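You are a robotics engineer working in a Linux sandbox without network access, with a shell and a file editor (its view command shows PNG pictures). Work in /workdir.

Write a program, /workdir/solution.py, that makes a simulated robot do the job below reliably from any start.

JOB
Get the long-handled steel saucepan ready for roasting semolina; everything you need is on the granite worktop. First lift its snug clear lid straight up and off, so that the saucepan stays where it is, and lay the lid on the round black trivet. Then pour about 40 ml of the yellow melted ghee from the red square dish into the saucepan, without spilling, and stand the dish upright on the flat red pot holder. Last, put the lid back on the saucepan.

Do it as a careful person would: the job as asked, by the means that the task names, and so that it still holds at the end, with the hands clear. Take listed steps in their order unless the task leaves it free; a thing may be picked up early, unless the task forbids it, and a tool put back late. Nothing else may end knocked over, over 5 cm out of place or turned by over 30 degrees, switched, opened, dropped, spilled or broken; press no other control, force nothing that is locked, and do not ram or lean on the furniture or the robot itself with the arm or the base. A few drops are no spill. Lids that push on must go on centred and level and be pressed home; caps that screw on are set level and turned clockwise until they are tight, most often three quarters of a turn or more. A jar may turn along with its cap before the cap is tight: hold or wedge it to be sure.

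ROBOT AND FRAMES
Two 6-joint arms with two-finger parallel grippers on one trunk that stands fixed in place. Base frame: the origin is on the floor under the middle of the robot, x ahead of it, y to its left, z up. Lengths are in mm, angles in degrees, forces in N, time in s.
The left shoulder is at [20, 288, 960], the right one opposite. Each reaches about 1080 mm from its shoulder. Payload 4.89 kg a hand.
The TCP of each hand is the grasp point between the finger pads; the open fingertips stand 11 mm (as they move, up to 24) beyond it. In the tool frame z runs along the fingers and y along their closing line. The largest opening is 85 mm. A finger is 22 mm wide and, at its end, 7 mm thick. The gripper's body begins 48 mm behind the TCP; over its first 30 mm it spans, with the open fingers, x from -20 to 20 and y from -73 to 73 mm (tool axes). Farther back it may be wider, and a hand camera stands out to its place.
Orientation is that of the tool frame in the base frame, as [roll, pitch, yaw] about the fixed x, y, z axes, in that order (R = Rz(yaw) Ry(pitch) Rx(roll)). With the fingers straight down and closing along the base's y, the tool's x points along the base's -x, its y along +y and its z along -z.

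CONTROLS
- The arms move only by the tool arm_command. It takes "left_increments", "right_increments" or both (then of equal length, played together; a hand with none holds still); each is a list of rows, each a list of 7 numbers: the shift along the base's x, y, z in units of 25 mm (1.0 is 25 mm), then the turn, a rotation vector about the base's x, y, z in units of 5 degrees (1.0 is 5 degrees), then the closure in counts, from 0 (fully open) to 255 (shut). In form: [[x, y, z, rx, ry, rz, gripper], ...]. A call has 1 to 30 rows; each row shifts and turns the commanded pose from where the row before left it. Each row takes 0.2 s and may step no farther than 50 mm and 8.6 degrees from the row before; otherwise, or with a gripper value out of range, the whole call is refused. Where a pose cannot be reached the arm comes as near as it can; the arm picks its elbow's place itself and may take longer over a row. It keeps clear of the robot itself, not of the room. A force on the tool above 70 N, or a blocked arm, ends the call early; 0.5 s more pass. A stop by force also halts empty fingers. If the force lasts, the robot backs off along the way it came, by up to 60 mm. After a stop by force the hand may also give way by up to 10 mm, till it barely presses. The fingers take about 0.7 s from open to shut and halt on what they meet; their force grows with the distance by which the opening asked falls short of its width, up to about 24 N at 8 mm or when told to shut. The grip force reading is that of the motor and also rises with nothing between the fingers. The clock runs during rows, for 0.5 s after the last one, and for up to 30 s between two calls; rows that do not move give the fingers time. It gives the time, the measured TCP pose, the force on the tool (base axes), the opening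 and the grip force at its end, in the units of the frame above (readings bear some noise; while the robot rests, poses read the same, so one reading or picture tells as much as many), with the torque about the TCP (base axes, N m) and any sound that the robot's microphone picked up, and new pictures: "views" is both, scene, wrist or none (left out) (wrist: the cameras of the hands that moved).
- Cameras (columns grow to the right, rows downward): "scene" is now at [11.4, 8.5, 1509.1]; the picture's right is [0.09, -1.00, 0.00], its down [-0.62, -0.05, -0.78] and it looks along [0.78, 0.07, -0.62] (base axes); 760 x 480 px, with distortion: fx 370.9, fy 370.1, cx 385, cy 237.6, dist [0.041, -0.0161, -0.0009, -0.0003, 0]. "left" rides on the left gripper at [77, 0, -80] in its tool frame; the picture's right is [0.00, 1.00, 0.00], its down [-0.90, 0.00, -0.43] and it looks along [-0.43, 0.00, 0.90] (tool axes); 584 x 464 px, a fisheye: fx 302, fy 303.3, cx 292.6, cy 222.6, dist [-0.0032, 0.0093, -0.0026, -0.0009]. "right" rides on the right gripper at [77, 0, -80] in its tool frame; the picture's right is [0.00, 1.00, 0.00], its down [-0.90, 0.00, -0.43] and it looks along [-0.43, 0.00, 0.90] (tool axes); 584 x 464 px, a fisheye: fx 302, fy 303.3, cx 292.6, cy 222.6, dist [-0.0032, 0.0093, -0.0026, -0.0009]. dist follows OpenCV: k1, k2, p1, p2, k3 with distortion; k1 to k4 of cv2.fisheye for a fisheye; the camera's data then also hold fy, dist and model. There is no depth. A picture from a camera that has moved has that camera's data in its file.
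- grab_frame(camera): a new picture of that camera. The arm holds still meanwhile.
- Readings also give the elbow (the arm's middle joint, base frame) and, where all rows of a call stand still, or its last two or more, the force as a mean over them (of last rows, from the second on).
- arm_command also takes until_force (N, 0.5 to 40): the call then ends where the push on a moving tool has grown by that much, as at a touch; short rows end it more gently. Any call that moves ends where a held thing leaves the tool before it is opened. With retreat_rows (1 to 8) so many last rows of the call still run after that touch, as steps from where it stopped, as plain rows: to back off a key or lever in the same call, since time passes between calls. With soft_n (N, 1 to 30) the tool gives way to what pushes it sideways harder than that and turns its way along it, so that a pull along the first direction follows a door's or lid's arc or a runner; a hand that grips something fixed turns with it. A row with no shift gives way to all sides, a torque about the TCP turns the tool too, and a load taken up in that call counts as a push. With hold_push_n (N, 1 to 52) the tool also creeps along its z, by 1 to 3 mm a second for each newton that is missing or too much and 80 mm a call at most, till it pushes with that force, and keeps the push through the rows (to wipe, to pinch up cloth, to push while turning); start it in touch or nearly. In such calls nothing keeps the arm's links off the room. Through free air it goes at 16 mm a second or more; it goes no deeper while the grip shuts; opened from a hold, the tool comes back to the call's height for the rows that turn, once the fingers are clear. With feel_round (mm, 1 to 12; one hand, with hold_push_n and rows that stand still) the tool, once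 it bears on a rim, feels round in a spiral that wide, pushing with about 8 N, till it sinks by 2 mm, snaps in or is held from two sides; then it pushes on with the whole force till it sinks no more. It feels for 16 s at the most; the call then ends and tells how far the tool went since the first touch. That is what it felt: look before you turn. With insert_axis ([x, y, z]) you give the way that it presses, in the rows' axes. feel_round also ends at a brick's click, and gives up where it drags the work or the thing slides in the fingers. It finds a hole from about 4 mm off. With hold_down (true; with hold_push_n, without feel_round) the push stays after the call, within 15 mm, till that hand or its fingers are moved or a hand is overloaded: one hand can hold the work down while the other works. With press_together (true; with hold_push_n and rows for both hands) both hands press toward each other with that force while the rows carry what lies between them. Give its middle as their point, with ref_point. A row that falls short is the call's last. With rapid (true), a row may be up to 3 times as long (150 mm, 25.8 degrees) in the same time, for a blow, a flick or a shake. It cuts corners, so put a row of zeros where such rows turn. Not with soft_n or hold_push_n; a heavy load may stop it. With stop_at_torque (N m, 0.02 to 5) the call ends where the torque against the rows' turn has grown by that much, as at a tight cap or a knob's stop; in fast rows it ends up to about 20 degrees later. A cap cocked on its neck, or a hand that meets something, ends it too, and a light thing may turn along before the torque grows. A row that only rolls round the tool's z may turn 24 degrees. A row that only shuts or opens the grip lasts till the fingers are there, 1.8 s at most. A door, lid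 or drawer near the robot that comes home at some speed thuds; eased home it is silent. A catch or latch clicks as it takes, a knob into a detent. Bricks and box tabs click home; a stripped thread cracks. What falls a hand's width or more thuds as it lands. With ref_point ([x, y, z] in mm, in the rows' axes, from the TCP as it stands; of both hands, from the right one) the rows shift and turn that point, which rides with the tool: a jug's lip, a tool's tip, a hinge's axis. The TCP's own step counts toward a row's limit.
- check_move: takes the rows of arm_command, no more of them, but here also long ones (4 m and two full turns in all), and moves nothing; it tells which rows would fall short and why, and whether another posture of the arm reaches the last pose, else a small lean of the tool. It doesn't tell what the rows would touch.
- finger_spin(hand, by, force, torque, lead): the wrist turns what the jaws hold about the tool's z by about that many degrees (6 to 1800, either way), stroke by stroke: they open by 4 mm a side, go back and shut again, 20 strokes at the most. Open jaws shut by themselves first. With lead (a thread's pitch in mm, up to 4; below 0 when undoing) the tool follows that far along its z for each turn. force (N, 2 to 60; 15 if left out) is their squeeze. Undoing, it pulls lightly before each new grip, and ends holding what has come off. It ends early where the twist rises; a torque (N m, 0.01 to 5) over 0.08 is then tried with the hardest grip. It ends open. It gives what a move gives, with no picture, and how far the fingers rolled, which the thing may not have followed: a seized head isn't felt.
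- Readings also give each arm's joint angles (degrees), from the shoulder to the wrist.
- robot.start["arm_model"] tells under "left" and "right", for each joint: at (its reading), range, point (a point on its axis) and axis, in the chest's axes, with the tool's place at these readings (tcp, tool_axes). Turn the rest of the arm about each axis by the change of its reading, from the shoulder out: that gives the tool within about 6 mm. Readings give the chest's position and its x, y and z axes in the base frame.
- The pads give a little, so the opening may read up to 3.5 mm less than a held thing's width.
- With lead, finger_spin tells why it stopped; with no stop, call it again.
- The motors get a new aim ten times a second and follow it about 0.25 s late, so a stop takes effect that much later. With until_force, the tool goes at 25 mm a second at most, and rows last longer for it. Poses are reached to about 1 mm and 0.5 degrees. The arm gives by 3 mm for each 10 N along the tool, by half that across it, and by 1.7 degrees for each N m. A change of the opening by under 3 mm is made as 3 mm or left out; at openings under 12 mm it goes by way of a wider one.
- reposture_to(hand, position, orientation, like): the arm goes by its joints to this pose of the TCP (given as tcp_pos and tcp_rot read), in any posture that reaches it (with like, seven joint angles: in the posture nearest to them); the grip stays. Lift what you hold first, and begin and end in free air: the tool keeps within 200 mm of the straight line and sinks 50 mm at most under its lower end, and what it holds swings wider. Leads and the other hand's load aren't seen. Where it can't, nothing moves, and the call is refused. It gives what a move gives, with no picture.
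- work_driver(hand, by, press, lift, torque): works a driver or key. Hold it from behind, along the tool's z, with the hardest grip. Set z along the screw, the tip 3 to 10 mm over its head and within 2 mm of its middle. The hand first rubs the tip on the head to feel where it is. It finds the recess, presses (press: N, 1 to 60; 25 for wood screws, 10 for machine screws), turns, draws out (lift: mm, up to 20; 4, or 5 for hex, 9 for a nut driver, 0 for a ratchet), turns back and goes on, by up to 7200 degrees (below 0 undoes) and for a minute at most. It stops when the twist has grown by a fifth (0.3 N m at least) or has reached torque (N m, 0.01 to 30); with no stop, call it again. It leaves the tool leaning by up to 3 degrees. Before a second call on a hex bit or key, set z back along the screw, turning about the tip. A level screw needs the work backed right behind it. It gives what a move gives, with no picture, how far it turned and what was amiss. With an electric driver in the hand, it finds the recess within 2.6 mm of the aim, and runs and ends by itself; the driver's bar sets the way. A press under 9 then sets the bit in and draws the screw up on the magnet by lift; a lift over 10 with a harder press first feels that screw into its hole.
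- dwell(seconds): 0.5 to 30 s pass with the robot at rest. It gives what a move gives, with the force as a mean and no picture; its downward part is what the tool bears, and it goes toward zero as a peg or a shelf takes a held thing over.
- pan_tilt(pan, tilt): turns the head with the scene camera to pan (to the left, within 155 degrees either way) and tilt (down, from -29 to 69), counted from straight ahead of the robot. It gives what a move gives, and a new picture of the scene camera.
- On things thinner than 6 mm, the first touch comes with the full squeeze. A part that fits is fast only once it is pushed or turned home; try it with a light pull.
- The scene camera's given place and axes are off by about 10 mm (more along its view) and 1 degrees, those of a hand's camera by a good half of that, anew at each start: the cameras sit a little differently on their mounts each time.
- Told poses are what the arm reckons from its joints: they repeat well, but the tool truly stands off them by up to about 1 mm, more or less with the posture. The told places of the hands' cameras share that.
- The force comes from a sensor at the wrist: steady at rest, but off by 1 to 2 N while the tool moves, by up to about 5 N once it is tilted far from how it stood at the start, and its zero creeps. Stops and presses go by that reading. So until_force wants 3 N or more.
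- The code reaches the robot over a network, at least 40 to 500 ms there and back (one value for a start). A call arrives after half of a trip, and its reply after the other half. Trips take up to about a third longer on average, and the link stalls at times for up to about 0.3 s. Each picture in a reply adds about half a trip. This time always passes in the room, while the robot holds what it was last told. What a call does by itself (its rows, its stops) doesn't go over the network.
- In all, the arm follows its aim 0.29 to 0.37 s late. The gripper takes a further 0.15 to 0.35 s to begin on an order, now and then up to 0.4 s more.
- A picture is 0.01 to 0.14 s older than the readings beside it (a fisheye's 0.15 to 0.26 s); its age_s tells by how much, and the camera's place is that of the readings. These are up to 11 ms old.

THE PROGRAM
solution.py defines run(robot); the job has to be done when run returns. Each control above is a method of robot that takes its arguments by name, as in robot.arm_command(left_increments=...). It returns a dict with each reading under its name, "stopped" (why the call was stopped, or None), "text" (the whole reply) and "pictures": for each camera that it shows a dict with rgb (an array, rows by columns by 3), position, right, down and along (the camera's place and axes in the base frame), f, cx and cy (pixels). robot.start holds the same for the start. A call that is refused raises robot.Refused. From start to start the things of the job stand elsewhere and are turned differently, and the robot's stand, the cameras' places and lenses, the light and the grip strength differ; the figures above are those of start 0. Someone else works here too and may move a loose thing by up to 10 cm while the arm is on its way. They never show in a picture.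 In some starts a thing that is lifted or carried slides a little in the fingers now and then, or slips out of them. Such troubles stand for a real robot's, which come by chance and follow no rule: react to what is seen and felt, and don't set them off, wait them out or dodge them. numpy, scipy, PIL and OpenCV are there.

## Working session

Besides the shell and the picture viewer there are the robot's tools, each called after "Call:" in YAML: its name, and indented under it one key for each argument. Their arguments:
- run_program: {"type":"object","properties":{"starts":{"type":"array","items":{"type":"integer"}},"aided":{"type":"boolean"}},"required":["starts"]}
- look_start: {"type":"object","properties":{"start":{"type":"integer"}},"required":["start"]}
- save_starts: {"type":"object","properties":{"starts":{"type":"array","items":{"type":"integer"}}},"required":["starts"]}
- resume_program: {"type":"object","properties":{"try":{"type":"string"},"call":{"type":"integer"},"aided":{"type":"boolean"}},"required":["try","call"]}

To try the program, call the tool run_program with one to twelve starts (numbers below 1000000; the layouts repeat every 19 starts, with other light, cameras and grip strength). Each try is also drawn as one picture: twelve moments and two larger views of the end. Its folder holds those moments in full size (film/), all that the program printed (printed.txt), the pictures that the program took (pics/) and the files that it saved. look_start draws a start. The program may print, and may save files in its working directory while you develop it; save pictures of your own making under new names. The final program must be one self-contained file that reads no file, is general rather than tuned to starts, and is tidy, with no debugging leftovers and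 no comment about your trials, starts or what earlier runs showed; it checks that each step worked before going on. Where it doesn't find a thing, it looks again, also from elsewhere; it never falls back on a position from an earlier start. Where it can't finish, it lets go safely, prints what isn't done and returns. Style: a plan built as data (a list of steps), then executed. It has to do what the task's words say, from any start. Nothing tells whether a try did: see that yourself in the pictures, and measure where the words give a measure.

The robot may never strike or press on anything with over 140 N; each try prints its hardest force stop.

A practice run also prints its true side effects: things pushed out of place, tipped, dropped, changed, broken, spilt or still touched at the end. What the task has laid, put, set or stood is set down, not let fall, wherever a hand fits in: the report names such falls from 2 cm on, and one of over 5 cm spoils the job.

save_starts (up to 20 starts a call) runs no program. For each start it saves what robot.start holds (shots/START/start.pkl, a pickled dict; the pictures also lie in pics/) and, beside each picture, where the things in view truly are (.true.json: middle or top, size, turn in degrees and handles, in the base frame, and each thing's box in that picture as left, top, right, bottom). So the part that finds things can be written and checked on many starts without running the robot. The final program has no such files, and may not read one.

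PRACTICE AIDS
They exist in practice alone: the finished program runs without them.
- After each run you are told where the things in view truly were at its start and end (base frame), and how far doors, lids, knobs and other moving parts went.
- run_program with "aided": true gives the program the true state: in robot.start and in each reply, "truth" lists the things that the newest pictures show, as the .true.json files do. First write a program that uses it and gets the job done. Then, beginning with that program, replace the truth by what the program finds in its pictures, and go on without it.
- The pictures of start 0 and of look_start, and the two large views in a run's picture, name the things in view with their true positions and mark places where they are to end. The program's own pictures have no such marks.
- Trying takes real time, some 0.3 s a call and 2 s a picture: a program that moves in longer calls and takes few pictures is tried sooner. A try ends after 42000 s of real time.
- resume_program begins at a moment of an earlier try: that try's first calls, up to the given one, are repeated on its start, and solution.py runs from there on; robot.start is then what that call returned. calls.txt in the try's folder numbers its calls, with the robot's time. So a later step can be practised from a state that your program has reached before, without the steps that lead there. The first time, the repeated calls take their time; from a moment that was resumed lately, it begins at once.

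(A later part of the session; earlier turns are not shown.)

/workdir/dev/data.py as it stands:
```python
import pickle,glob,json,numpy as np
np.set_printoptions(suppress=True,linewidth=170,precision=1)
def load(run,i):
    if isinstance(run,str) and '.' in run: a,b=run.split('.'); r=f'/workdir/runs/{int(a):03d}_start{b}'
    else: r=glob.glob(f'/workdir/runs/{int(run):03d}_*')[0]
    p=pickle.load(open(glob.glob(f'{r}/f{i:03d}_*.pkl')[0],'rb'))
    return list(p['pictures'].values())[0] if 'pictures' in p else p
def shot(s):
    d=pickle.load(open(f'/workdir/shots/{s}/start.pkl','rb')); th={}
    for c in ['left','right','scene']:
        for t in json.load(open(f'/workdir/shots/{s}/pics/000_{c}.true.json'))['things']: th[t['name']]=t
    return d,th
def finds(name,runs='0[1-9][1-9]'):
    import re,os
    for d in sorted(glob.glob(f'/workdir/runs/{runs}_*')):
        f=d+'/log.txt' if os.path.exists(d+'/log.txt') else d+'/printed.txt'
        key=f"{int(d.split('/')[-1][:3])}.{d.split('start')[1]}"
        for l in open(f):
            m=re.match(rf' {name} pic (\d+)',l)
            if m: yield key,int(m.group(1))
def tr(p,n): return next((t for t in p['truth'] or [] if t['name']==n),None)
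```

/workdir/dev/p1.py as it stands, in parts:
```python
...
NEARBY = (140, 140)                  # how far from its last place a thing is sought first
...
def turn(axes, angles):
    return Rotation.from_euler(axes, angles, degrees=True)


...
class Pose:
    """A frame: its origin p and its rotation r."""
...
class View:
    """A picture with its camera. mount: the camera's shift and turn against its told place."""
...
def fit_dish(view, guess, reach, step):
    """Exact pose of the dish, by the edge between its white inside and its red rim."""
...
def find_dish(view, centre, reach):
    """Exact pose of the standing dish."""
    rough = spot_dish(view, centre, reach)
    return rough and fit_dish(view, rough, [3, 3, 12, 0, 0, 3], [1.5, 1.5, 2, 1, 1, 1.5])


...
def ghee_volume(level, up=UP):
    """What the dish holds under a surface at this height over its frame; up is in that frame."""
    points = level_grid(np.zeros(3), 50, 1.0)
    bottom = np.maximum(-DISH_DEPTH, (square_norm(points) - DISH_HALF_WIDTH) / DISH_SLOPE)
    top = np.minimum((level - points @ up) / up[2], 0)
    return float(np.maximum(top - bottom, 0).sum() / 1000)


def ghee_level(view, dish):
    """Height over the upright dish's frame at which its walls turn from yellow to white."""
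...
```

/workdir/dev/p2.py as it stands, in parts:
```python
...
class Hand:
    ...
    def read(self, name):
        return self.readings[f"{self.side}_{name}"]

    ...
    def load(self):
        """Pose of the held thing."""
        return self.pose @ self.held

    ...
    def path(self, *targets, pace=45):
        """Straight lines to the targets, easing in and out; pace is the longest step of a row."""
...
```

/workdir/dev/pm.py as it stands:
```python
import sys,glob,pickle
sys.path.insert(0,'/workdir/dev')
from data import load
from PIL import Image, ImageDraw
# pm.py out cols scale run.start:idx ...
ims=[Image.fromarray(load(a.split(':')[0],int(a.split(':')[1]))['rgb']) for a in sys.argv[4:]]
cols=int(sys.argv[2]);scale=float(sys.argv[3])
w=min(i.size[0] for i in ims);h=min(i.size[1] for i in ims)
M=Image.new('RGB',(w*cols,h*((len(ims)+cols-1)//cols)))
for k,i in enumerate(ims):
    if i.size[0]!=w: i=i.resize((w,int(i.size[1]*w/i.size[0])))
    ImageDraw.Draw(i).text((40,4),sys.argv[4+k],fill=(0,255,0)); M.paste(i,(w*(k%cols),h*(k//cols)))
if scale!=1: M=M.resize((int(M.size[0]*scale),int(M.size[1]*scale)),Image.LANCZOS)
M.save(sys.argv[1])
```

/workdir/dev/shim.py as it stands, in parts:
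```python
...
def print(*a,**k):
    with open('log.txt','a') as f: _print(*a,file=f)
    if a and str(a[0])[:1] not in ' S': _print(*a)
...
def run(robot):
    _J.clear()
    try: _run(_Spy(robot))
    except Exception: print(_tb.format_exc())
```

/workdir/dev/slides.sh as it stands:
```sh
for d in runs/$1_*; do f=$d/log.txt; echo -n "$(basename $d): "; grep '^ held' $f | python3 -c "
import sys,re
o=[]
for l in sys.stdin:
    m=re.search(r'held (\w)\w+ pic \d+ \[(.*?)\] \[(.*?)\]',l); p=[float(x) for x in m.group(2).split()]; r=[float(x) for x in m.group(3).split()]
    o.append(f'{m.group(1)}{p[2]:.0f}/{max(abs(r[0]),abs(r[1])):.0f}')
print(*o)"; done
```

Call:
run_program:
  starts: [114,115,116,117,118,119,120,121,122,123,124,125]
  aided: true

```text
start 114: the program ran to its end; ended at 208 s after 87 calls; force stops 0; side effects: none; picture: runs/014_start114/film.png
truly, at the start (base frame, mm): saucepan lid middle [650.0, 100.0, 1015.0], turned -90.0 degrees; trivet middle [582.0, 545.0, 909.0], turned 79.0 degrees; red square dish middle [577.0, -387.0, 926.0], turned 157.0 degrees; saucepan middle [650.0, 17.0, 949.0], turned -90.0 degrees; pot holder middle [792.0, -469.0, 906.0], turned -7.0 degrees
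truly, at the end (base frame, mm): saucepan lid middle [651.0, 99.0, 1015.0], turned -91.0 degrees; trivet middle [582.0, 545.0, 909.0], turned 79.0 degrees; red square dish middle [791.0, -479.0, 937.0], turned 180.0 degrees; saucepan middle [650.0, 17.0, 949.0], turned -90.0 degrees; pot holder middle [792.0, -469.0, 906.0], turned -7.0 degrees
truly, parts that move: top baking unit drawer slides from 0 (shut) to 475 (open) mm: 0 at the start, 0 to 0 on the way, 0 at the end; simmer burner knob turns from 0 (shut) to 170 (open) degrees: 0 at the start, 0 to 0 on the way, 0 at the end; second baking unit drawer slides from 0 (shut) to 475 (open) mm: 0 at the start, 0 to 0 on the way, 0 at the end; power burner knob turns from 0 (shut) to 170 (open) degrees: 0 at the start, 0 to 0 on the way, 0 at the end
Done, with 42 ml of ghee poured.

start 115: the program ran to its end; ended at 217 s after 84 calls; force stops 0; side effects: none; picture: runs/014_start115/film.png
truly, at the start (base frame, mm): saucepan lid middle [657.0, 266.0, 1015.0], turned -103.0 degrees; trivet middle [718.0, 561.0, 909.0], turned -175.0 degrees; red square dish middle [649.0, -296.0, 926.0], turned 103.0 degrees; saucepan middle [638.0, 185.0, 949.0], turned -103.0 degrees; pot holder middle [764.0, -493.0, 906.0], turned 10.0 degrees
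truly, at the end (base frame, mm): saucepan lid middle [657.0, 266.0, 1015.0], turned -102.0 degrees; trivet middle [718.0, 561.0, 909.0], turned -175.0 degrees; red square dish middle [765.0, -502.0, 937.0], turned 90.0 degrees; saucepan middle [638.0, 185.0, 949.0], turned -103.0 degrees; pot holder middle [765.0, -493.0, 906.0], turned 10.0 degrees
truly, parts that move: top baking unit drawer slides from 0 (shut) to 475 (open) mm: 0 at the start, 0 to 0 on the way, 0 at the end; simmer burner knob turns from 0 (shut) to 170 (open) degrees: 0 at the start, 0 to 0 on the way, 0 at the end; second baking unit drawer slides from 0 (shut) to 475 (open) mm: 0 at the start, 0 to 0 on the way, 0 at the end; power burner knob turns from 0 (shut) to 170 (open) degrees: 0 at the start, 0 to 0 on the way, 0 at the end
Done, with 37 ml of ghee poured.

start 116: the program ran to its end; ended at 224 s after 81 calls; force stops 0; side effects: none; picture: runs/014_start116/film.png
truly, at the start (base frame, mm): saucepan lid middle [700.0, 100.0, 1015.0], turned -90.0 degrees; trivet middle [668.0, 360.0, 909.0], turned -173.0 degrees; red square dish middle [657.0, -245.0, 926.0], turned 94.0 degrees; saucepan middle [700.0, 17.0, 949.0], turned -90.0 degrees; pot holder middle [684.0, -488.0, 906.0], turned 25.0 degrees
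truly, at the end (base frame, mm): saucepan lid middle [700.0, 100.0, 1015.0], turned -90.0 degrees; trivet middle [668.0, 360.0, 909.0], turned -173.0 degrees; red square dish middle [687.0, -498.0, 937.0], turned 90.0 degrees; saucepan middle [700.0, 17.0, 949.0], turned -90.0 degrees; pot holder middle [685.0, -488.0, 906.0], turned 25.0 degrees
truly, parts that move: top baking unit drawer slides from 0 (shut) to 475 (open) mm: 0 at the start, 0 to 0 on the way, 0 at the end; simmer burner knob turns from 0 (shut) to 170 (open) degrees: 0 at the start, 0 to 0 on the way, 0 at the end; second baking unit drawer slides from 0 (shut) to 475 (open) mm: 0 at the start, 0 to 0 on the way, 0 at the end; power burner knob turns from 0 (shut) to 170 (open) degrees: 0 at the start, 0 to 0 on the way, 0 at the end
Done, with 41 ml of ghee poured.

start 117: the program ran to its end; ended at 249 s after 96 calls; force stops 0; side effects: none; picture: runs/014_start117/film.png
truly, at the start (base frame, mm): saucepan lid middle [577.0, 143.0, 1015.0], turned -100.0 degrees; trivet middle [765.0, 566.0, 909.0], turned -168.0 degrees; red square dish middle [617.0, -234.0, 926.0], turned -76.0 degrees; saucepan middle [563.0, 61.0, 949.0], turned -100.0 degrees; pot holder middle [540.0, -474.0, 906.0], turned -5.0 degrees
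truly, at the end (base frame, mm): saucepan lid middle [578.0, 144.0, 1015.0], turned -99.0 degrees; trivet middle [765.0, 566.0, 909.0], turned -168.0 degrees; red square dish middle [539.0, -486.0, 937.0], turned -89.0 degrees; saucepan middle [563.0, 61.0, 949.0], turned -100.0 degrees; pot holder middle [541.0, -472.0, 906.0], turned -5.0 degrees; simmer burner knob middle [788.0, -631.0, 928.0], turned to 0.0 degrees (shut 0.0, open 170.0); small blue bowl middle [800.0, 380.0, 926.0], turned -90.0 degrees
truly, parts that move: simmer burner knob turns from 0 (shut) to 170 (open) degrees: 0 at the start, 0 to 0 on the way, 0 at the end; top baking unit drawer slides from 0 (shut) to 475 (open) mm: 0 at the start, 0 to 0 on the way, 0 at the end; second baking unit drawer slides from 0 (shut) to 475 (open) mm: 0 at the start, 0 to 0 on the way, 0 at the end; power burner knob turns from 0 (shut) to 170 (open) degrees: 0 at the start, 0 to 0 on the way, 0 at the end
stand the dish on the pot holder: not yet as it should be
Done, with 36 ml of ghee poured.

start 118: the program ran to its end; ended at 190 s after 81 calls; force stops 0; side effects: none; picture: runs/014_start118/film.png
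truly, at the start (base frame, mm): saucepan lid middle [650.0, 150.0, 1015.0], turned -90.0 degrees; trivet middle [590.0, 429.0, 909.0], turned 90.0 degrees; red square dish middle [612.0, -196.0, 926.0], turned 164.0 degrees; saucepan middle [650.0, 67.0, 949.0], turned -90.0 degrees; pot holder middle [592.0, -441.0, 906.0], turned -167.0 degrees
truly, at the end (base frame, mm): saucepan lid middle [650.0, 150.0, 1015.0], turned -90.0 degrees; trivet middle [590.0, 429.0, 909.0], turned 90.0 degrees; red square dish middle [588.0, -431.0, 937.0], turned -179.0 degrees; saucepan middle [650.0, 67.0, 949.0], turned -90.0 degrees; pot holder middle [592.0, -441.0, 906.0], turned -167.0 degrees
truly, parts that move: top baking unit drawer slides from 0 (shut) to 475 (open) mm: 0 at the start, 0 to 0 on the way, 0 at the end; simmer burner knob turns from 0 (shut) to 170 (open) degrees: 0 at the start, 0 to 0 on the way, 0 at the end; second baking unit drawer slides from 0 (shut) to 475 (open) mm: 0 at the start, 0 to 0 on the way, 0 at the end; power burner knob turns from 0 (shut) to 170 (open) degrees: 0 at the start, 0 to 0 on the way, 0 at the end
Done, with 53 ml of ghee poured.

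start 119: the program ran to its end; ended at 274 s after 102 calls; force stops 0; side effects: none; picture: runs/014_start119/film.png
truly, at the start (base frame, mm): saucepan lid middle [590.0, 49.0, 1015.0], turned 94.0 degrees; trivet middle [597.0, 541.0, 909.0], turned 165.0 degrees; red square dish middle [620.0, -150.0, 926.0], turned -90.0 degrees; saucepan middle [584.0, 132.0, 949.0], turned 94.0 degrees; pot holder middle [591.0, -365.0, 906.0], turned 32.0 degrees
truly, at the end (base frame, mm): saucepan lid middle [591.0, 50.0, 1015.0], turned 95.0 degrees; trivet middle [597.0, 541.0, 909.0], turned 165.0 degrees; red square dish middle [596.0, -375.0, 937.0], turned -90.0 degrees; saucepan middle [584.0, 132.0, 949.0], turned 95.0 degrees; pot holder middle [591.0, -364.0, 906.0], turned 32.0 degrees
truly, parts that move: top baking unit drawer slides from 0 (shut) to 475 (open) mm: 0 at the start, 0 to 0 on the way, 0 at the end; simmer burner knob turns from 0 (shut) to 170 (open) degrees: 0 at the start, 0 to 0 on the way, 0 at the end; second baking unit drawer slides from 0 (shut) to 475 (open) mm: 0 at the start, 0 to 0 on the way, 0 at the end; power burner knob turns from 0 (shut) to 170 (open) degrees: 0 at the start, 0 to 0 on the way, 0 at the end
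pour 40 ml of ghee into the saucepan: the left hand stopped short: out of reach
pour 40 ml of ghee into the saucepan: not yet as it should be
Done, with 45 ml of ghee poured.

start 120: the program ran to its end; ended at 185 s after 81 calls; force stops 0; side effects: none; picture: runs/014_start120/film.png
truly, at the start (base frame, mm): saucepan lid middle [576.0, 189.0, 1015.0], turned -73.0 degrees; trivet middle [632.0, 450.0, 909.0], turned -148.0 degrees; red square dish middle [688.0, -178.0, 926.0], turned 155.0 degrees; saucepan middle [600.0, 109.0, 949.0], turned -73.0 degrees; pot holder middle [705.0, -455.0, 906.0], turned -36.0 degrees
truly, at the end (base frame, mm): saucepan lid middle [576.0, 189.0, 1015.0], turned -73.0 degrees; trivet middle [632.0, 450.0, 909.0], turned -148.0 degrees; red square dish middle [697.0, -466.0, 937.0], turned -180.0 degrees; saucepan middle [600.0, 109.0, 949.0], turned -73.0 degrees; pot holder middle [706.0, -455.0, 906.0], turned -36.0 degrees
truly, parts that move: top baking unit drawer slides from 0 (shut) to 475 (open) mm: 0 at the start, 0 to 0 on the way, 0 at the end; simmer burner knob turns from 0 (shut) to 170 (open) degrees: 0 at the start, 0 to 0 on the way, 0 at the end; second baking unit drawer slides from 0 (shut) to 475 (open) mm: 0 at the start, 0 to 0 on the way, 0 at the end; power burner knob turns from 0 (shut) to 170 (open) degrees: 0 at the start, 0 to 0 on the way, 0 at the end
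Done, with 36 ml of ghee poured.

start 121: the program ran to its end; ended at 215 s after 94 calls; force stops 0; side effects: none; picture: runs/014_start121/film.png
truly, at the start (base frame, mm): saucepan lid middle [600.0, 100.0, 1015.0], turned -90.0 degrees; trivet middle [527.0, 371.0, 909.0], turned 98.0 degrees; red square dish middle [553.0, -235.0, 926.0], turned 165.0 degrees; saucepan middle [600.0, 17.0, 949.0], turned -90.0 degrees; pot holder middle [715.0, -438.0, 906.0], turned 97.0 degrees
truly, at the end (base frame, mm): saucepan lid middle [606.0, 100.0, 1016.0], turned -88.0 degrees; trivet middle [527.0, 371.0, 909.0], turned 98.0 degrees; red square dish middle [727.0, -438.0, 937.0], turned -180.0 degrees; saucepan middle [601.0, 18.0, 949.0], turned -93.0 degrees; pot holder middle [715.0, -438.0, 906.0], turned 97.0 degrees; simmer burner knob middle [788.0, -631.0, 928.0], turned to 0.0 degrees (shut 0.0, open 170.0); small blue bowl middle [800.0, 380.0, 926.0], turned -90.0 degrees
truly, parts that move: simmer burner knob turns from 0 (shut) to 170 (open) degrees: 0 at the start, 0 to 0 on the way, 0 at the end; top baking unit drawer slides from 0 (shut) to 475 (open) mm: 0 at the start, 0 to 0 on the way, 0 at the end; second baking unit drawer slides from 0 (shut) to 475 (open) mm: 0 at the start, 0 to 0 on the way, 0 at the end; power burner knob turns from 0 (shut) to 170 (open) degrees: 0 at the start, 0 to 0 on the way, 0 at the end
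pour 40 ml of ghee into the saucepan: not yet as it should be
Done, with 49 ml of ghee poured.

start 122: the program ran to its end; ended at 190 s after 81 calls; force stops 0; side effects: none; picture: runs/014_start122/film.png
truly, at the start (base frame, mm): saucepan lid middle [650.0, 100.0, 1015.0], turned -90.0 degrees; trivet middle [593.0, 608.0, 909.0], turned -126.0 degrees; red square dish middle [554.0, -278.0, 926.0], turned 155.0 degrees; saucepan middle [650.0, 17.0, 949.0], turned -90.0 degrees; pot holder middle [823.0, -444.0, 906.0], turned -97.0 degrees
truly, at the end (base frame, mm): saucepan lid middle [650.0, 101.0, 1015.0], turned -90.0 degrees; trivet middle [593.0, 608.0, 909.0], turned -126.0 degrees; red square dish middle [810.0, -442.0, 937.0], turned -179.0 degrees; saucepan middle [650.0, 17.0, 949.0], turned -90.0 degrees; pot holder middle [823.0, -444.0, 906.0], turned -97.0 degrees
truly, parts that move: top baking unit drawer slides from 0 (shut) to 475 (open) mm: 0 at the start, 0 to 0 on the way, 0 at the end; simmer burner knob turns from 0 (shut) to 170 (open) degrees: 0 at the start, 0 to 0 on the way, 0 at the end; second baking unit drawer slides from 0 (shut) to 475 (open) mm: 0 at the start, 0 to 0 on the way, 0 at the end; power burner knob turns from 0 (shut) to 170 (open) degrees: 0 at the start, 0 to 0 on the way, 0 at the end
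Done, with 80 ml of ghee poured.

start 123: the program ran to its end; ended at 203 s after 81 calls; force stops 0; side effects: none; picture: runs/014_start123/film.png
truly, at the start (base frame, mm): saucepan lid middle [650.0, 50.0, 1015.0], turned -90.0 degrees; trivet middle [581.0, 284.0, 909.0], turned -16.0 degrees; red square dish middle [620.0, -250.0, 926.0], turned -90.0 degrees; saucepan middle [650.0, -33.0, 949.0], turned -90.0 degrees; pot holder middle [760.0, -510.0, 906.0], turned 137.0 degrees
truly, at the end (base frame, mm): saucepan lid middle [650.0, 49.0, 1015.0], turned -90.0 degrees; trivet middle [581.0, 284.0, 909.0], turned -16.0 degrees; red square dish middle [767.0, -501.0, 937.0], turned -90.0 degrees; saucepan middle [650.0, -33.0, 949.0], turned -90.0 degrees; pot holder middle [760.0, -510.0, 906.0], turned 137.0 degrees
truly, parts that move: top baking unit drawer slides from 0 (shut) to 475 (open) mm: 0 at the start, 0 to 0 on the way, 0 at the end; simmer burner knob turns from 0 (shut) to 170 (open) degrees: 0 at the start, 0 to 0 on the way, 0 at the end; second baking unit drawer slides from 0 (shut) to 475 (open) mm: 0 at the start, 0 to 0 on the way, 0 at the end; power burner knob turns from 0 (shut) to 170 (open) degrees: 0 at the start, 0 to 0 on the way, 0 at the end
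Done, with 47 ml of ghee poured.

start 124: the program ran to its end; ended at 228 s after 91 calls; force stops 0; side effects: spilled 11 ml or g; something was spilt; picture: runs/014_start124/film.png
truly, at the start (base frame, mm): saucepan lid middle [587.0, 2.0, 1015.0], turned 96.0 degrees; trivet middle [681.0, 562.0, 909.0], turned 108.0 degrees; red square dish middle [518.0, -237.0, 926.0], turned -20.0 degrees; saucepan middle [578.0, 85.0, 949.0], turned 96.0 degrees; pot holder middle [600.0, -486.0, 906.0], turned 174.0 degrees
truly, at the end (base frame, mm): saucepan lid middle [586.0, 3.0, 1015.0], turned 97.0 degrees; trivet middle [681.0, 562.0, 909.0], turned 107.0 degrees; red square dish middle [600.0, -474.0, 937.0], turned 0.0 degrees; saucepan middle [578.0, 85.0, 949.0], turned 96.0 degrees; pot holder middle [600.0, -486.0, 906.0], turned 175.0 degrees; simmer burner knob middle [788.0, -631.0, 928.0], turned to 0.0 degrees (shut 0.0, open 170.0); small blue bowl middle [800.0, 380.0, 926.0], turned -90.0 degrees
truly, parts that move: simmer burner knob turns from 0 (shut) to 170 (open) degrees: 0 at the start, 0 to 0 on the way, 0 at the end; top baking unit drawer slides from 0 (shut) to 475 (open) mm: 0 at the start, 0 to 0 on the way, 0 at the end; second baking unit drawer slides from 0 (shut) to 475 (open) mm: 0 at the start, 0 to 0 on the way, 0 at the end; power burner knob turns from 0 (shut) to 170 (open) degrees: 0 at the start, 0 to 0 on the way, 0 at the end
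pour 40 ml of ghee into the saucepan: the right hand stopped short: stopped in row 8 (right hand): the held thing left the tool; the commanded pose is now the measured one
Done, with 40 ml of ghee poured.

start 125: the program ran to its end; ended at 207 s after 82 calls; force stops 0; side effects: none; picture: runs/014_start125/film.png
truly, at the start (base frame, mm): saucepan lid middle [650.0, 100.0, 1015.0], turned -90.0 degrees; trivet middle [759.0, 592.0, 909.0], turned 51.0 degrees; red square dish middle [621.0, -243.0, 926.0], turned 4.0 degrees; saucepan middle [650.0, 17.0, 949.0], turned -90.0 degrees; pot holder middle [695.0, -449.0, 906.0], turned -61.0 degrees
truly, at the end (base frame, mm): saucepan lid middle [650.0, 100.0, 1015.0], turned -90.0 degrees; trivet middle [759.0, 592.0, 909.0], turned 51.0 degrees; red square dish middle [683.0, -455.0, 937.0], turned 1.0 degrees; saucepan middle [650.0, 17.0, 949.0], turned -90.0 degrees; pot holder middle [696.0, -449.0, 906.0], turned -61.0 degrees
truly, parts that move: top baking unit drawer slides from 0 (shut) to 475 (open) mm: 0 at the start, 0 to 0 on the way, 0 at the end; simmer burner knob turns from 0 (shut) to 170 (open) degrees: 0 at the start, 0 to 0 on the way, 0 at the end; second baking unit drawer slides from 0 (shut) to 475 (open) mm: 0 at the start, 0 to 0 on the way, 0 at the end; power burner knob turns from 0 (shut) to 170 (open) degrees: 0 at the start, 0 to 0 on the way, 0 at the end
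Done, with 40 ml of ghee poured.
```

```bash
cd /workdir; sh dev/slides.sh 014; for d in runs/014_*; do echo == $d; grep 'GHEE\|MOVED\|^[a-z]' $d/log.txt | cut -c1-200; done
```

```text
014_start114: l-1/0 l-1/0 r0/1 r0/1 r1/1 r0/0 r1/0 r-4/1 l-1/0 l-1/0
014_start115: l0/0 l0/0 r1/2 r2/1 r1/1 r2/1 r2/1 r-5/1 l-3/2 l-3/2
014_start116: l-0/1 l-4/5 r0/1 r1/1 r0/2 r1/0 r1/1 r-3/1 l0/0 l-0/0
014_start117: l0/0 l0/1 r0/1 r1/1 r2/1 r1/0 r0/1 r-1/2 r1/1 r-0/2 l0/4 l-0/1
014_start118: l-0/0 l-0/1 r1/0 r-3/1 r-2/1 r-3/2 r-3/1 r-3/1 l0/0 l0/0
014_start119: l-0/0 l0/0 r0/1 r-0/2 r-1/2 r1/1 r-0/2 r-0/2 r-0/2 r-0/2 r-1/2 r-0/2 l-1/1 l-1/0
014_start120: l0/0 l0/0 r0/1 r1/0 r0/0 r1/0 r1/0 r0/1 l-0/0 l-0/1
014_start121: l0/0 l-3/1 r1/1 r0/1 r2/1 r1/1 r-5/1 r-5/1 r-6/1 r-5/1 r-4/1 r-5/1 r-13/1 l0/0 l0/0
014_start122: l-0/0 l-0/0 r2/0 r2/0 r2/0 r3/0 r2/0 r1/1 l-0/0 l-0/0
014_start123: l0/0 l-0/0 r0/1 r1/1 r0/1 r1/1 r0/1 r0/2 l-0/0 l0/0
014_start124: l-0/0 l-3/3 r-10/0 r-0/2 r-1/2 r-0/2 r1/1 r-0/2 r-1/2 l-0/0 l-0/0
014_start125: l0/1 l0/1 r0/2 r1/1 r1/1 r3/0 r1/1 r0/2 l0/0 l0/0
== runs/014_start114
 GHEE 87.3 first None tilt None F [-0.03, 0.52, -2.61] T [-0.23, 0.03, 0.0] t 129.8 real 182
 GHEE 45.6 first 87.30204024750832 tilt 50.7129156408842 F [0.29, 0.44, -2.68] T [-0.18, 0.08, 0.01] t 146.2 real 1139
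== runs/014_start115
 GHEE 86.9 first None tilt None F [0.43, 0.78, -2.56] T [-0.26, 0.05, 0.02] t 132.8 real 176
 GHEE 49.7 first 86.8665730914222 tilt 50.94147274281559 F [0.61, 0.77, -2.15] T [-0.23, 0.12, 0.03] t 150.9 real 1211
== runs/014_start116
 GHEE 82.3 first None tilt None F [-0.14, 0.02, -2.31] T [-0.18, 0.01, 0.01] t 138.1 real 172
 GHEE 41.3 first 82.3270385973677 tilt 53.52302941212492 F [0.36, 0.21, -1.86] T [-0.2, 0.08, 0.03] t 157.1 real 1232
== runs/014_start117
 GHEE 89.5 first None tilt None F [0.49, 0.08, -1.97] T [-0.22, 0.06, 0.01] t 135.2 real 178
 GHEE 53.5 first 89.51347359393618 tilt 49.60372411437715 F [0.79, 0.52, -2.66] T [-0.18, 0.16, 0.01] t 152.9 real 1162
stand the dish on the pot holder: not yet as it should be
== runs/014_start118
 GHEE 87.3 first None tilt None F [0.55, 0.5, -2.96] T [-0.27, 0.12, 0.03] t 118.6 real 165
 GHEE 34.2 first 87.2647658803658 tilt 50.73197983343818 F [0.45, 0.29, -3.19] T [-0.12, 0.07, 0.01] t 134.9 real 1111
== runs/014_start119
pour 40 ml of ghee into the saucepan: the left hand stopped short: out of reach
 GHEE 86.2 first None tilt None F [0.01, -0.18, -3.3] T [-0.11, 0.06, 0.02] t 165.3 real 231
 GHEE 52.7 first 86.15797737148947 tilt 51.31742279279464 F [-0.22, -0.3, -2.85] T [-0.09, -0.07, 0.01] t 184.0 real 1270
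pour 40 ml of ghee into the saucepan: not yet as it should be
 GHEE 53.3 first 86.15797737148947 tilt 51.31742279279464 F [0.01, -0.1, -3.38] T [-0.09, -0.05, -0.03] t 191.0 real 1636
 GHEE 41.4 first 86.15797737148947 tilt 55.74517830420872 F [0.05, -0.37, -2.6] T [-0.1, 0.05, 0.02] t 209.1 real 2528
== runs/014_start120
 GHEE 75.4 first None tilt None F [0.2, -0.25, -2.77] T [-0.12, 0.04, 0.01] t 114.3 real 151
 GHEE 39.0 first 75.41961610054018 tilt 58.484328530719736 F [0.4, -0.16, -2.55] T [-0.09, 0.08, 0.01] t 131.1 real 1110
== runs/014_start121
 GHEE 89.8 first None tilt None F [0.13, -0.49, -2.84] T [-0.11, 0.04, 0.0] t 118.9 real 155
 GHEE 56.1 first 89.81095158996614 tilt 49.46106933969622 F [0.12, 0.25, -2.64] T [-0.19, 0.04, -0.01] t 136.3 real 1155
pour 40 ml of ghee into the saucepan: not yet as it should be
 GHEE 56.1 first 89.81095158996614 tilt 49.46106933969622 F [0.09, 0.39, -2.47] T [-0.23, 0.01, -0.03] t 141.5 real 1432
 GHEE 41.2 first 89.81095158996614 tilt 52.80524545500354 F [0.57, 0.76, -2.36] T [-0.28, 0.13, 0.02] t 156.8 real 2279
== runs/014_start122
 GHEE 80.1 first None tilt None F [0.49, 0.08, -2.77] T [-0.13, 0.08, 0.03] t 117.4 real 155
 GHEE 0.0 first 80.11262822028768 tilt 54.96962730760904 F [-0.59, -0.21, -2.16] T [-0.08, -0.07, -0.01] t 133.8 real 1115
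== runs/014_start123
 GHEE 85.7 first None tilt None F [-0.23, 0.1, -3.05] T [-0.15, 0.01, -0.01] t 126.3 real 160
 GHEE 38.5 first 85.70469699602437 tilt 51.56724035050481 F [-0.09, 0.27, -2.51] T [-0.14, 0.02, -0.03] t 143.0 real 1151
== runs/014_start124
pour 40 ml of ghee into the saucepan: the right hand stopped short: stopped in row 8 (right hand): the held thing left the tool; the commanded pose is now the measured one
 GHEE 79.4 first None tilt None F [-0.17, -0.16, -2.49] T [-0.09, 0.04, -0.01] t 149.9 real 278
 GHEE 39.5 first 79.35332001154242 tilt 55.491255057466816 F [0.09, 0.09, -1.91] T [-0.14, 0.03, 0.0] t 167.5 real 1267
== runs/014_start125
 GHEE 80.4 first None tilt None F [-0.01, -0.1, -2.34] T [-0.16, 0.01, 0.02] t 127.0 real 165
 GHEE 40.7 first 80.40220767763242 tilt 54.77868658341467 F [0.2, -0.27, -2.57] T [-0.07, 0.05, 0.02] t 144.3 real 1136
```

```bash
cd /workdir; for s in 114 117 118 121 122 123; do echo $s $(grep -B1 GHEE runs/014_start$s/log.txt | grep -o 'pic [0-9]*'); done; python - <<'E'
import re,subprocess
a=[]
for s in (114,117,118,121,122,123):
    L=open(f'/workdir/runs/014_start{s}/log.txt').read().split('\n')
    ii=[int(re.search(r'pic (\d+)',L[k-1]).group(1)) for k,l in enumerate(L) if l.startswith(' GHEE')]
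    a.append(f'14.{s}:{ii[1]}')
subprocess.run(['python','dev/pm.py','v.png','3','1']+a)
E
```

```text
114 pic 30 pic 33
117 pic 26 pic 29
118 pic 25 pic 28
121 pic 25 pic 29 pic 31 pic 34
122 pic 25 pic 28
123 pic 25 pic 28
```

View /workdir/v.png

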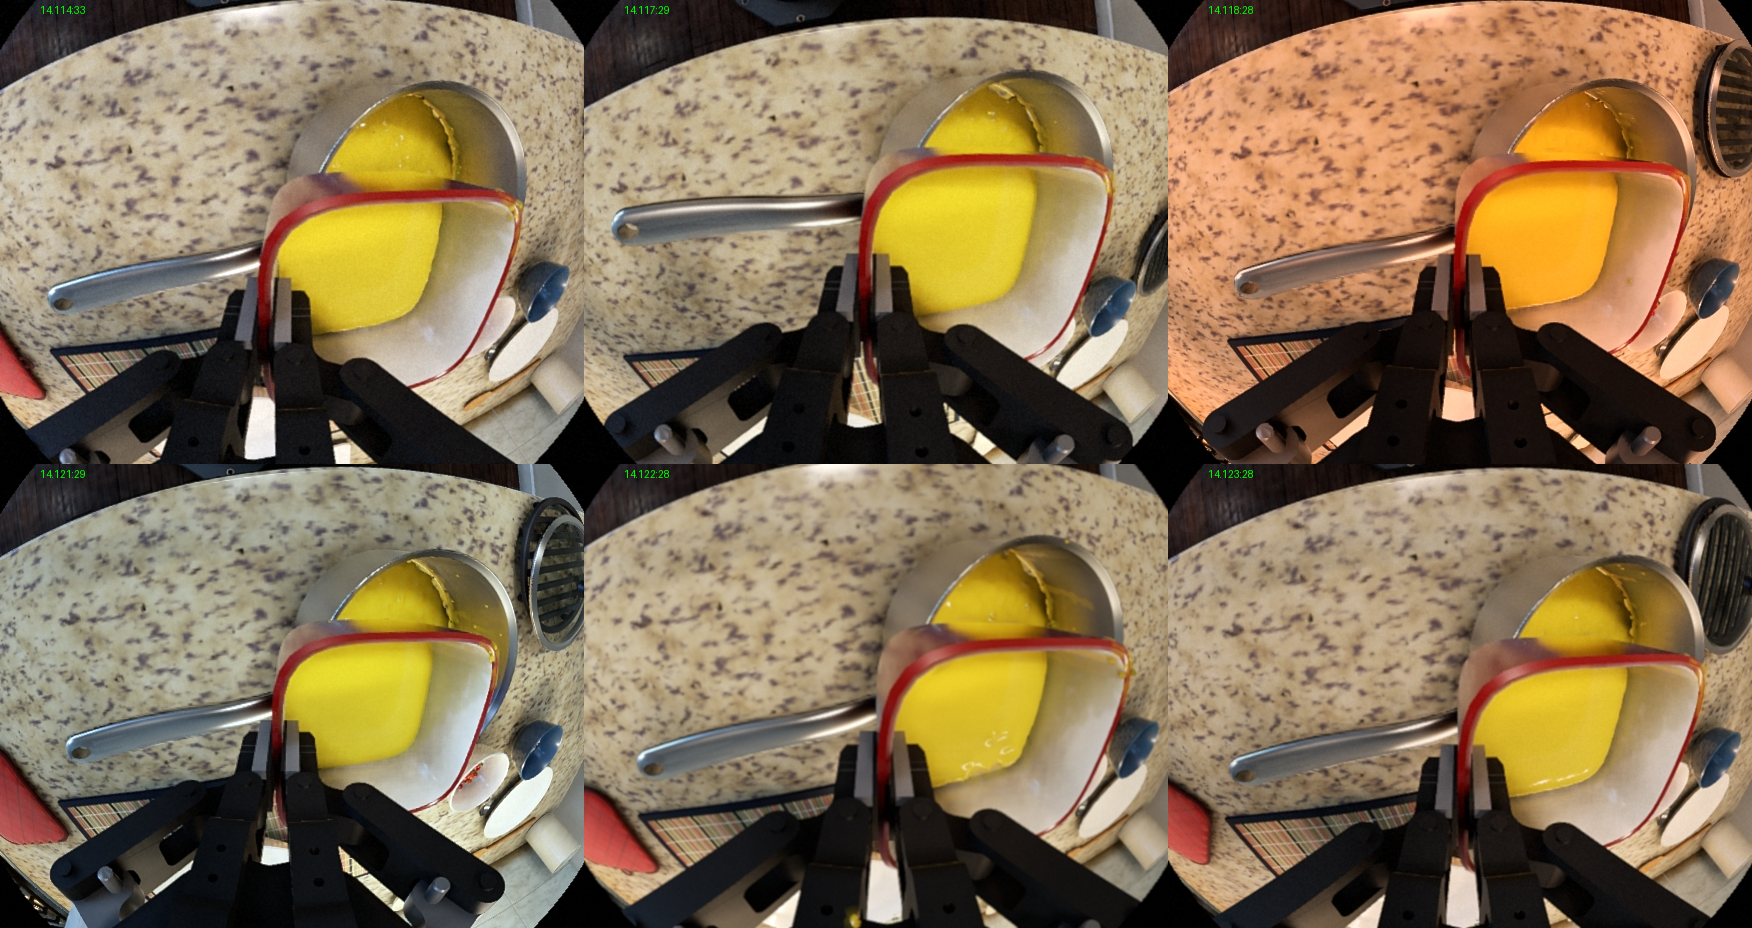

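```bash
cd /workdir; cat dev/p1.py dev/p2.py > /tmp/sol.py; cat > t16.py <<'E'
import sys,time,re,glob; sys.path.insert(0,'dev'); sys.path.insert(0,'/tmp')
from data import *
from sol import *
run=sys.argv[1]
for d in sorted(glob.glob(f'runs/{run}_*')):
    k=f"{int(run)}.{d.split('start')[1]}"; out=[]
    for l in open(d+'/log.txt'):
        m=re.match(r' (held right|find dish) pic (\d+)',l)
        if l.startswith(' GHEE'): out.append('G'+('' if 'None F' in l else re.search(r'tilt (\d+\.\d)',l).group(1)))
        if not m: continue
        p=load(k,int(m.group(2))); v=View(p,p['mount']); st=p['state']
        tcp=Pose(st['right_tcp_pos'],turn('xyz',st['right_tcp_rot']))
        if m.group(1)=='held right':
            g=tcp@Pose(p['held'][0],Rotation.from_quat(p['held'][1])); dish=fit_dish(v,g,[9,0,9,0,10],[1.5,1,1.5,1,2,1])
        else:
            t=tr(p,'red square dish'); dish=find_dish(v,np.array(t['centre']),NEARBY)
        if dish is None: out.append('nodish'); continue
        if dish.tilt>4: out.append(f'/{dish.tilt:.1f}'); continue
        lv=ghee_level(v,dish); out.append(f"{m.group(1)[0]}{m.group(2)}:{lv and round(ghee_volume(lv),1)}")
    print(k,*out)
E
python t16.py 014
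```

```text
14.114 f13:81.4 f14:84.1 f26:84.9 f27:88.0 h28:88.5 h30:87.3 G /29.3 /47.2 h33:45.6 G50.7 h36:48.3 f37:46.5
14.115 f13:80.5 f14:83.6 f22:83.4 f23:82.8 h24:85.9 h26:86.9 G /29.5 /46.9 h29:49.7 G50.9 h32:44.5 f33:44.2
14.116 f13:79.7 f21:78.2 f22:80.1 h23:81.4 h25:82.3 G /30.3 /50.5 h28:41.3 G53.5 h30:44.8 f31:40.7
14.117 f13:84.5 f22:87.1 f23:85.6 h24:87.1 h26:89.5 G /28.9 /46.8 h29:53.5 G49.6 h31:50.0 /11.5 f33:50.6 f34:48.9 h35:48.2 h37:48.5 f38:50.1
14.118 f13:None f21:79.1 f22:85.8 h23:84.2 h25:87.3 G /29.6 /46.5 h28:34.2 G50.7 h30:46.5 f31:41.1
14.119 f13:81.7 f21:82.3 f22:83.9 h23:83.4 h32:86.2 G /29.0 /48.7 h35:52.7 G51.3 h37:53.3 G51.3 /39.8 /52.0 h40:41.4 G55.7 h42:41.9 f43:34.3
14.120 f13:80.3 f21:80.8 f22:78.9 h23:75.1 h25:75.4 G /32.8 /54.1 h28:39.0 G58.4 h30:38.4 f31:39.0
14.121 f13:94.1 f21:92.3 f22:91.7 h23:87.8 h25:89.8 G /28.7 /46.7 h28:57.1 h29:56.1 G49.4 h31:56.1 G49.4 /38.8 /49.3 h34:41.2 G52.8 h36:47.5 f37:47.5
14.122 f13:82.7 f21:83.5 f22:82.9 h23:80.7 h25:80.1 G /30.8 /51.5 h28:None G54.9 h30:38.8 f31:40.1
14.123 f13:85.6 f21:79.5 f22:86.0 h23:86.1 h25:85.7 G /29.7 /48.1 h28:38.5 G51.5 h30:50.3 f31:44.6
14.124 f13:84.8 f21:85.7 f22:87.0 h23:85.2 f24:77.1 f25:77.3 f26:76.8 h27:78.8 h29:79.4 G /31.2 /52.5 h32:39.5 G55.4 h34:41.0 f35:36.8
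14.125 f13:79.0 f21:73.7 f22:77.9 h23:79.8 h25:80.4 G /31.4 /51.6 h28:40.7 G54.7 h31:46.4 f32:43.8
```

```bash
cd /workdir; grep -A22 'STEP pour' runs/014_start124/log.txt | cut -c1-210; echo; grep -A60 'STEP pour' runs/014_start121/log.txt | cut -c1-190
```

```text
STEP pour 40 ml of ghee into the saucepan 101.2
    104.8 r 10 [492.1, -311.4, 1079.3] [169.1, -0.1, 159.9] F [-0.4, 0.4, 0.8] w 31.8  
 find dish pic 21 (array([ 516.5, -238.1,  951.9]), -19.8, 0.2) err [-1.5 -1.1] [1.0, 0.28, 0.3] cpu 0.22
    107.2 r 6 [496.8, -295.3, 996.1] [169.0, 0.2, 160.5] F [0.2, -0.1, 0.7] w 31.8  
 find dish pic 22 (array([ 516.6, -237.9,  951.4]), -20.1, 0.1) err [-1.4 -0.9] [0.99, 0.18, 0.27] cpu 0.23
    108.6 r 1 [496.9, -292.0, 982.5] [169.2, -0.3, 160.0] F [-0.8, -0.1, 0.7] w 31.8  
    111.2 r 9 [498.2, -287.3, 948.5] [169.0, 0.2, 159.5] F [0.1, 0.3, 0.7] w 31.8 6 
    113.0 r 1 [498.3, -287.2, 948.8] [169.1, 0.2, 159.5] F [0.0, 1.0, 1.3] w 4.1  
    115.4 r 8 [498.9, -286.1, 958.5] [169.0, 0.1, 160.0] F [-1.0, -0.4, 0.2] w 4.1  
 held right pic 23 [-0.2  1.7 -9.6] [ 0.5 -0.1 -0.1] tilt 0.6 err [-1.9 -1.  -0.4] 0.21
    118.2 r 8 [498.8, -286.1, 1082.1] [168.7, 0.1, 160.0] F [-0.4, 0.3, 0.3] w 0.0  stopped in row 8 (right hand): the held thing left the tool; the commanded 
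pour 40 ml of ghee into the saucepan: the right hand stopped short: stopped in row 8 (right hand): the held thing left the tool; the commanded pose is now the measured one
    119.9 r 1 [498.9, -286.1, 1082.0] [168.7, 0.1, 160.0] F [-0.6, 0.4, 0.0] w 31.8  
    121.8 r 5 [495.2, -296.5, 1136.2] [168.7, 0.1, 160.0] F [-0.4, 0.5, 0.3] w 31.8  
    124.0 r 7 [498.3, -363.5, 1084.5] [168.8, 0.1, 179.8] F [-0.2, -0.3, 0.7] w 31.8  
 find dish pic 24 (array([ 487.7, -318.4,  951.7]), -20.2, 0.4) err [-1.3 -1.4] [1.0, 0.25, 0.28] cpu 0.19
    126.8 r 7 [461.4, -391.1, 1084.2] [169.2, -0.3, 160.1] F [-0.2, 0.5, 0.4] w 31.8  
 find dish pic 25 (array([ 487.4, -317.9,  951.9]), -20.2, 0.3) err [-1.6 -0.9] [1.0, 0.24, 0.27] cpu 0.2
    129.2 r 6 [466.4, -374.7, 995.9] [169.0, 0.1, 159.7] F [-0.3, 0.2, 0.8] w 31.8  
 find dish pic 26 (array([ 487.4, -317.8,  951.4]), -20.5, 0.2) err [-1.6 -0.8] [0.99, 0.17, 0.24] cpu 0.21
    130.6 r 1 [467.4, -372.3, 982.8] [169.0, 0.1, 159.7] F [-0.6, 0.6, 1.0] w 31.8  
    133.2 r 9 [468.7, -366.3, 949.0] [169.0, 0.1, 159.7] F [-0.4, 0.0, 1.0] w 31.8 6 
    134.9 r 1 [468.6, -366.3, 949.1] [169.2, 0.2, 159.2] F [-0.5, 0.2, 0.9] w 4.1  

STEP pour 40 ml of ghee into the saucepan 93.3
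    96.8 r 10 [534.3, -309.6, 1081.5] [169.0, -0.2, 165.2] F [0.1, -0.4, 0.0] w 31.6  
 find dish pic 21 (array([ 552.7, -235.3,  951.9]), -14.9, 0.1) err [-0.3 -0.3] [0.99, 0.29, 0.3] cpu 0.24
    99.1 r 6 [536.9, -293.6, 996.2] [168.9, 0.1, 165.2] F [-0.1, -0.5, -0.4] w 31.6  
 find dish pic 22 (array([ 552.6, -235.1,  952. ]), -14.9, 0.2) err [-0.4 -0.1] [0.95, 0.21, 0.28] cpu 0.2
    100.3 r 1 [538.1, -291.9, 983.6] [168.9, 0.1, 165.2] F [-0.2, -0.2, 0.3] w 31.6  
    102.9 r 9 [538.6, -284.3, 948.8] [169.4, 0.3, 164.7] F [-0.1, 0.3, 0.5] w 31.6 6 
    104.5 r 1 [538.7, -284.3, 948.8] [169.7, -0.2, 164.7] F [-0.2, -0.4, 0.7] w 4.0  
    106.8 r 8 [540.0, -285.3, 959.4] [168.7, 0.1, 165.2] F [0.3, -0.1, -3.0] w 4.0  
 held right pic 23 [0.1 1.4 1. ] [ 0.1 -0.9  0.1] tilt 1.1 err [-0.   0.8  0.4] 0.22
    109.4 r 8 [536.2, -292.6, 1082.1] [168.7, 0.1, 165.2] F [0.3, -0.8, -3.5] w 4.0  
    112.9 l 14 [502.1, 401.3, 1272.3] [179.7, 35.0, 107.8] F [0.5, 1.0, 0.9] w 85.2  
    115.8 r 10 [585.9, -16.7, 1067.2] [169.2, -0.7, 171.9] F [0.0, -0.5, -3.0] w 4.0  
    117.4 l 3 [502.4, 401.2, 1272.3] [-179.7, 34.8, 108.2] F [-0.3, 0.6, 0.7] w 84.8  
 find saucepan pic 24 (array([599.3, 101.3, 995. ]), 0.0, 0.0) err [-0.7  1.3] [0.33, 0.31, 0.45] cpu 0.3
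    118.9 r 2 [585.9, -17.0, 1067.3] [169.2, -0.7, 171.9] F [0.2, -0.6, -2.7] w 4.0  
 held right pic 25 [0.9 1.7 0.2] [ 1.2 -0.7  0. ] tilt 1.0 err [ 1.4  0.9 -1. ] 0.23
 GHEE 89.8 first None tilt None F [0.13, -0.49, -2.84] T [-0.11, 0.04, 0.0] t 118.9 real 155
    122.0 r 10 [608.1, 23.4, 1074.4] [-168.6, 19.4, 175.4] F [0.8, 0.8, -3.1] w 4.0  
 held right pic 26 [0.3 0.1 1.8] [ 0.9 -0.1  0.2] tilt 28.7 err [-0.5 -0.6  0.9] 0.23
    126.1 r 16 [600.7, 39.2, 1075.3] [-154.3, 30.1, -178.1] F [1.4, 1.8, -2.5] w 4.0  
 held right pic 27 [-0.5  1.8  1.3] [ 0.1 -1.  -0.7] tilt 46.7 err [0.1 0.2 0.1] 0.2
    127.7 r 3 [598.9, 40.9, 1075.4] [-151.5, 31.4, -176.2] F [1.5, 1.6, -1.6] w 4.0  
    133.6 r 10 [587.0, -15.8, 1056.7] [169.1, -0.7, 172.9] F [-0.8, 0.4, -3.4] w 4.0  
    134.7 r 2 [587.1, -15.8, 1056.6] [169.2, -0.7, 172.9] F [-0.6, 0.2, -3.2] w 4.0  
 held right pic 28 [-0.7  2.6 -5.3] [0.9 1.3 0.2] tilt 2.1 err [ 1.2  0.3 -0.2] 0.23
    136.3 r 3 [586.5, -15.9, 1057.1] [169.7, 0.9, 172.9] F [0.3, 0.3, -2.4] w 4.0  
 held right pic 29 [-0.8  2.5 -5.1] [0.8 1.3 0.2] tilt 0.4 err [ 1.3  0.8 -0. ] 0.23
 GHEE 56.1 first 89.81095158996614 tilt 49.46106933969622 F [0.12, 0.25, -2.64] T [-0.19, 0.04, -0.01] t 136.3 real 1155
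pour 40 ml of ghee into the saucepan: not yet as it should be
    137.4 l 1 [501.6, 402.4, 1271.3] [179.9, 35.4, 107.9] F [0.2, 0.9, 1.0] w 84.8  
    138.6 r 1 [585.6, -17.0, 1073.0] [169.9, 1.3, 171.9] F [0.0, 0.6, -2.4] w 4.0  
    139.9 l 3 [501.0, 403.1, 1272.1] [179.7, 34.9, 107.8] F [0.3, 0.2, 1.1] w 84.8  
 find saucepan pic 30 (array([599.2, 100.7, 995. ]), 0.0, 0.0) err [-0.8  0.7] [0.31, 0.31, 0.5] cpu 0.31
    141.5 r 2 [585.6, -17.0, 1073.0] [169.9, 1.4, 171.9] F [-0.1, 0.4, -2.4] w 4.0  
 held right pic 31 [-0.6  2.6 -5.5] [1.  1.3 0.2] tilt 0.1 err [ 0.7  0.5 -0.7] 0.23
 GHEE 56.1 first 89.81095158996614 tilt 49.46106933969622 F [0.09, 0.39, -2.47] T [-0.23, 0.01, -0.03] t 141.5 real 1432
    144.9 r 12 [602.7, 33.6, 1082.4] [-160.3, 27.5, 179.3] F [0.9, 1.2, -1.6] w 4.0  
 held right pic 32 [-1.2  3.  -5.3] [ 1.1  1.  -0.5] tilt 38.8 err [ 0.6  0.4 -1.3] 0.23
    148.0 r 11 [595.7, 43.1, 1082.0] [-150.4, 32.6, -175.4] F [1.2, 1.8, -2.2] w 4.0  
 held right pic 33 [-2.   2.7 -4.3] [ 0.4  1.  -0.2] tilt 49.3 err [-0.4  0.2 -0.1] 0.22
    149.6 r 3 [593.8, 47.4, 1079.5] [-146.8, 34.9, -172.9] F [1.4, 2.0, -1.7] w 4.0  
    155.7 r 11 [587.3, -18.0, 1063.6] [169.5, 1.0, 172.0] F [0.5, 0.7, -2.6] w 4.0  
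    156.8 r 2 [587.3, -18.0, 1062.5] [169.3, 0.9, 172.1] F [0.8, 0.8, -2.4] w 4.0  
 held right pic 34 [-0.7  2.6 -5.4] [1.  1.2 0.2] tilt 0.8 err [ 1.   0.9 -0.5] 0.22
 GHEE 41.2 first 89.81095158996614 tilt 52.80524545500354 F [0.57, 0.76, -2.36] T [-0.28, 0.13, 0.02] t 156.8 real 2279
STEP stand the dish on the pot holder 156.8
    161.0 r 16 [766.4, -431.7, 1091.0] [170.0, 1.3, 179.7] F [-0.2, 0.8, -2.2] w 4.0  
 find pot holder pic 35 (array([ 726.3, -437.3,  912. ]), 6.5, 0.0) err [11.3  0.7] [1.89, 0.88] cpu 0.12
    164.1 r 11 [726.8, -491.6, 982.6] [170.0, 1.3, 179.7] F [-0.6, -0.4, -2.3] w 4.0  
 held right pic 36 [ -1.5   3.8 -13.4] [ 1.1  0.9 -0. ] tilt 0.5 err [ 0.1  0.6 -0.1] 0.23
    165.3 r 1 [727.9, -491.6, 985.8] [170.2, 0.8, -179.8] F [-0.4, -0.2, -3.2] w 4.0  
    167.2 r 8 [728.3, -492.6, 972.7] [170.2, 0.7, -179.8] F [-0.3, 0.0, -1.9] w 4.0 4 stopped in row 6 (right hand): the force on the tool changed by as much as 
    168.6 r 1 [728.3, -492.6, 972.9] [170.2, 0.8, -179.8] F [0.0, 0.2, -0.6] w 31.9  
    170.3 r 5 [727.1, -502.0, 1027.0] [170.2, 0.8, -179.8] F [0.0, 0.0, -0.3] w 31.9  
    172.3 r 6 [726.9, -515.2, 1093.5] [169.1, 0.3, -179.8] F [0.0, 0.1, -0.8] w 31.9  
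 find dish pic 37 (array([ 726.7, -438.8,  962.3]), 0.7, 0.8) err [-0.3 -0.8] [1.0, 0.17, 0.3] cpu 0.23
STEP put the lid back on the saucepan 172.3
    176.4 l 15 [548.4, 375.0, 1089.9] [179.3, -0.8, 180.0] F [-0.8, -0.1, 1.5] w 84.8  
 find lid pic 38 (array([548.1, 374.5, 929.6]), 0.0, 1.1) err [ 0.1 -0.5] [1.09, 0.75] cpu 0.47
    178.9 l 6 [548.4, 374.0, 1003.8] [179.3, -0.8, 179.9] F [-0.6, -0.2, 1.0] w 84.8  
```

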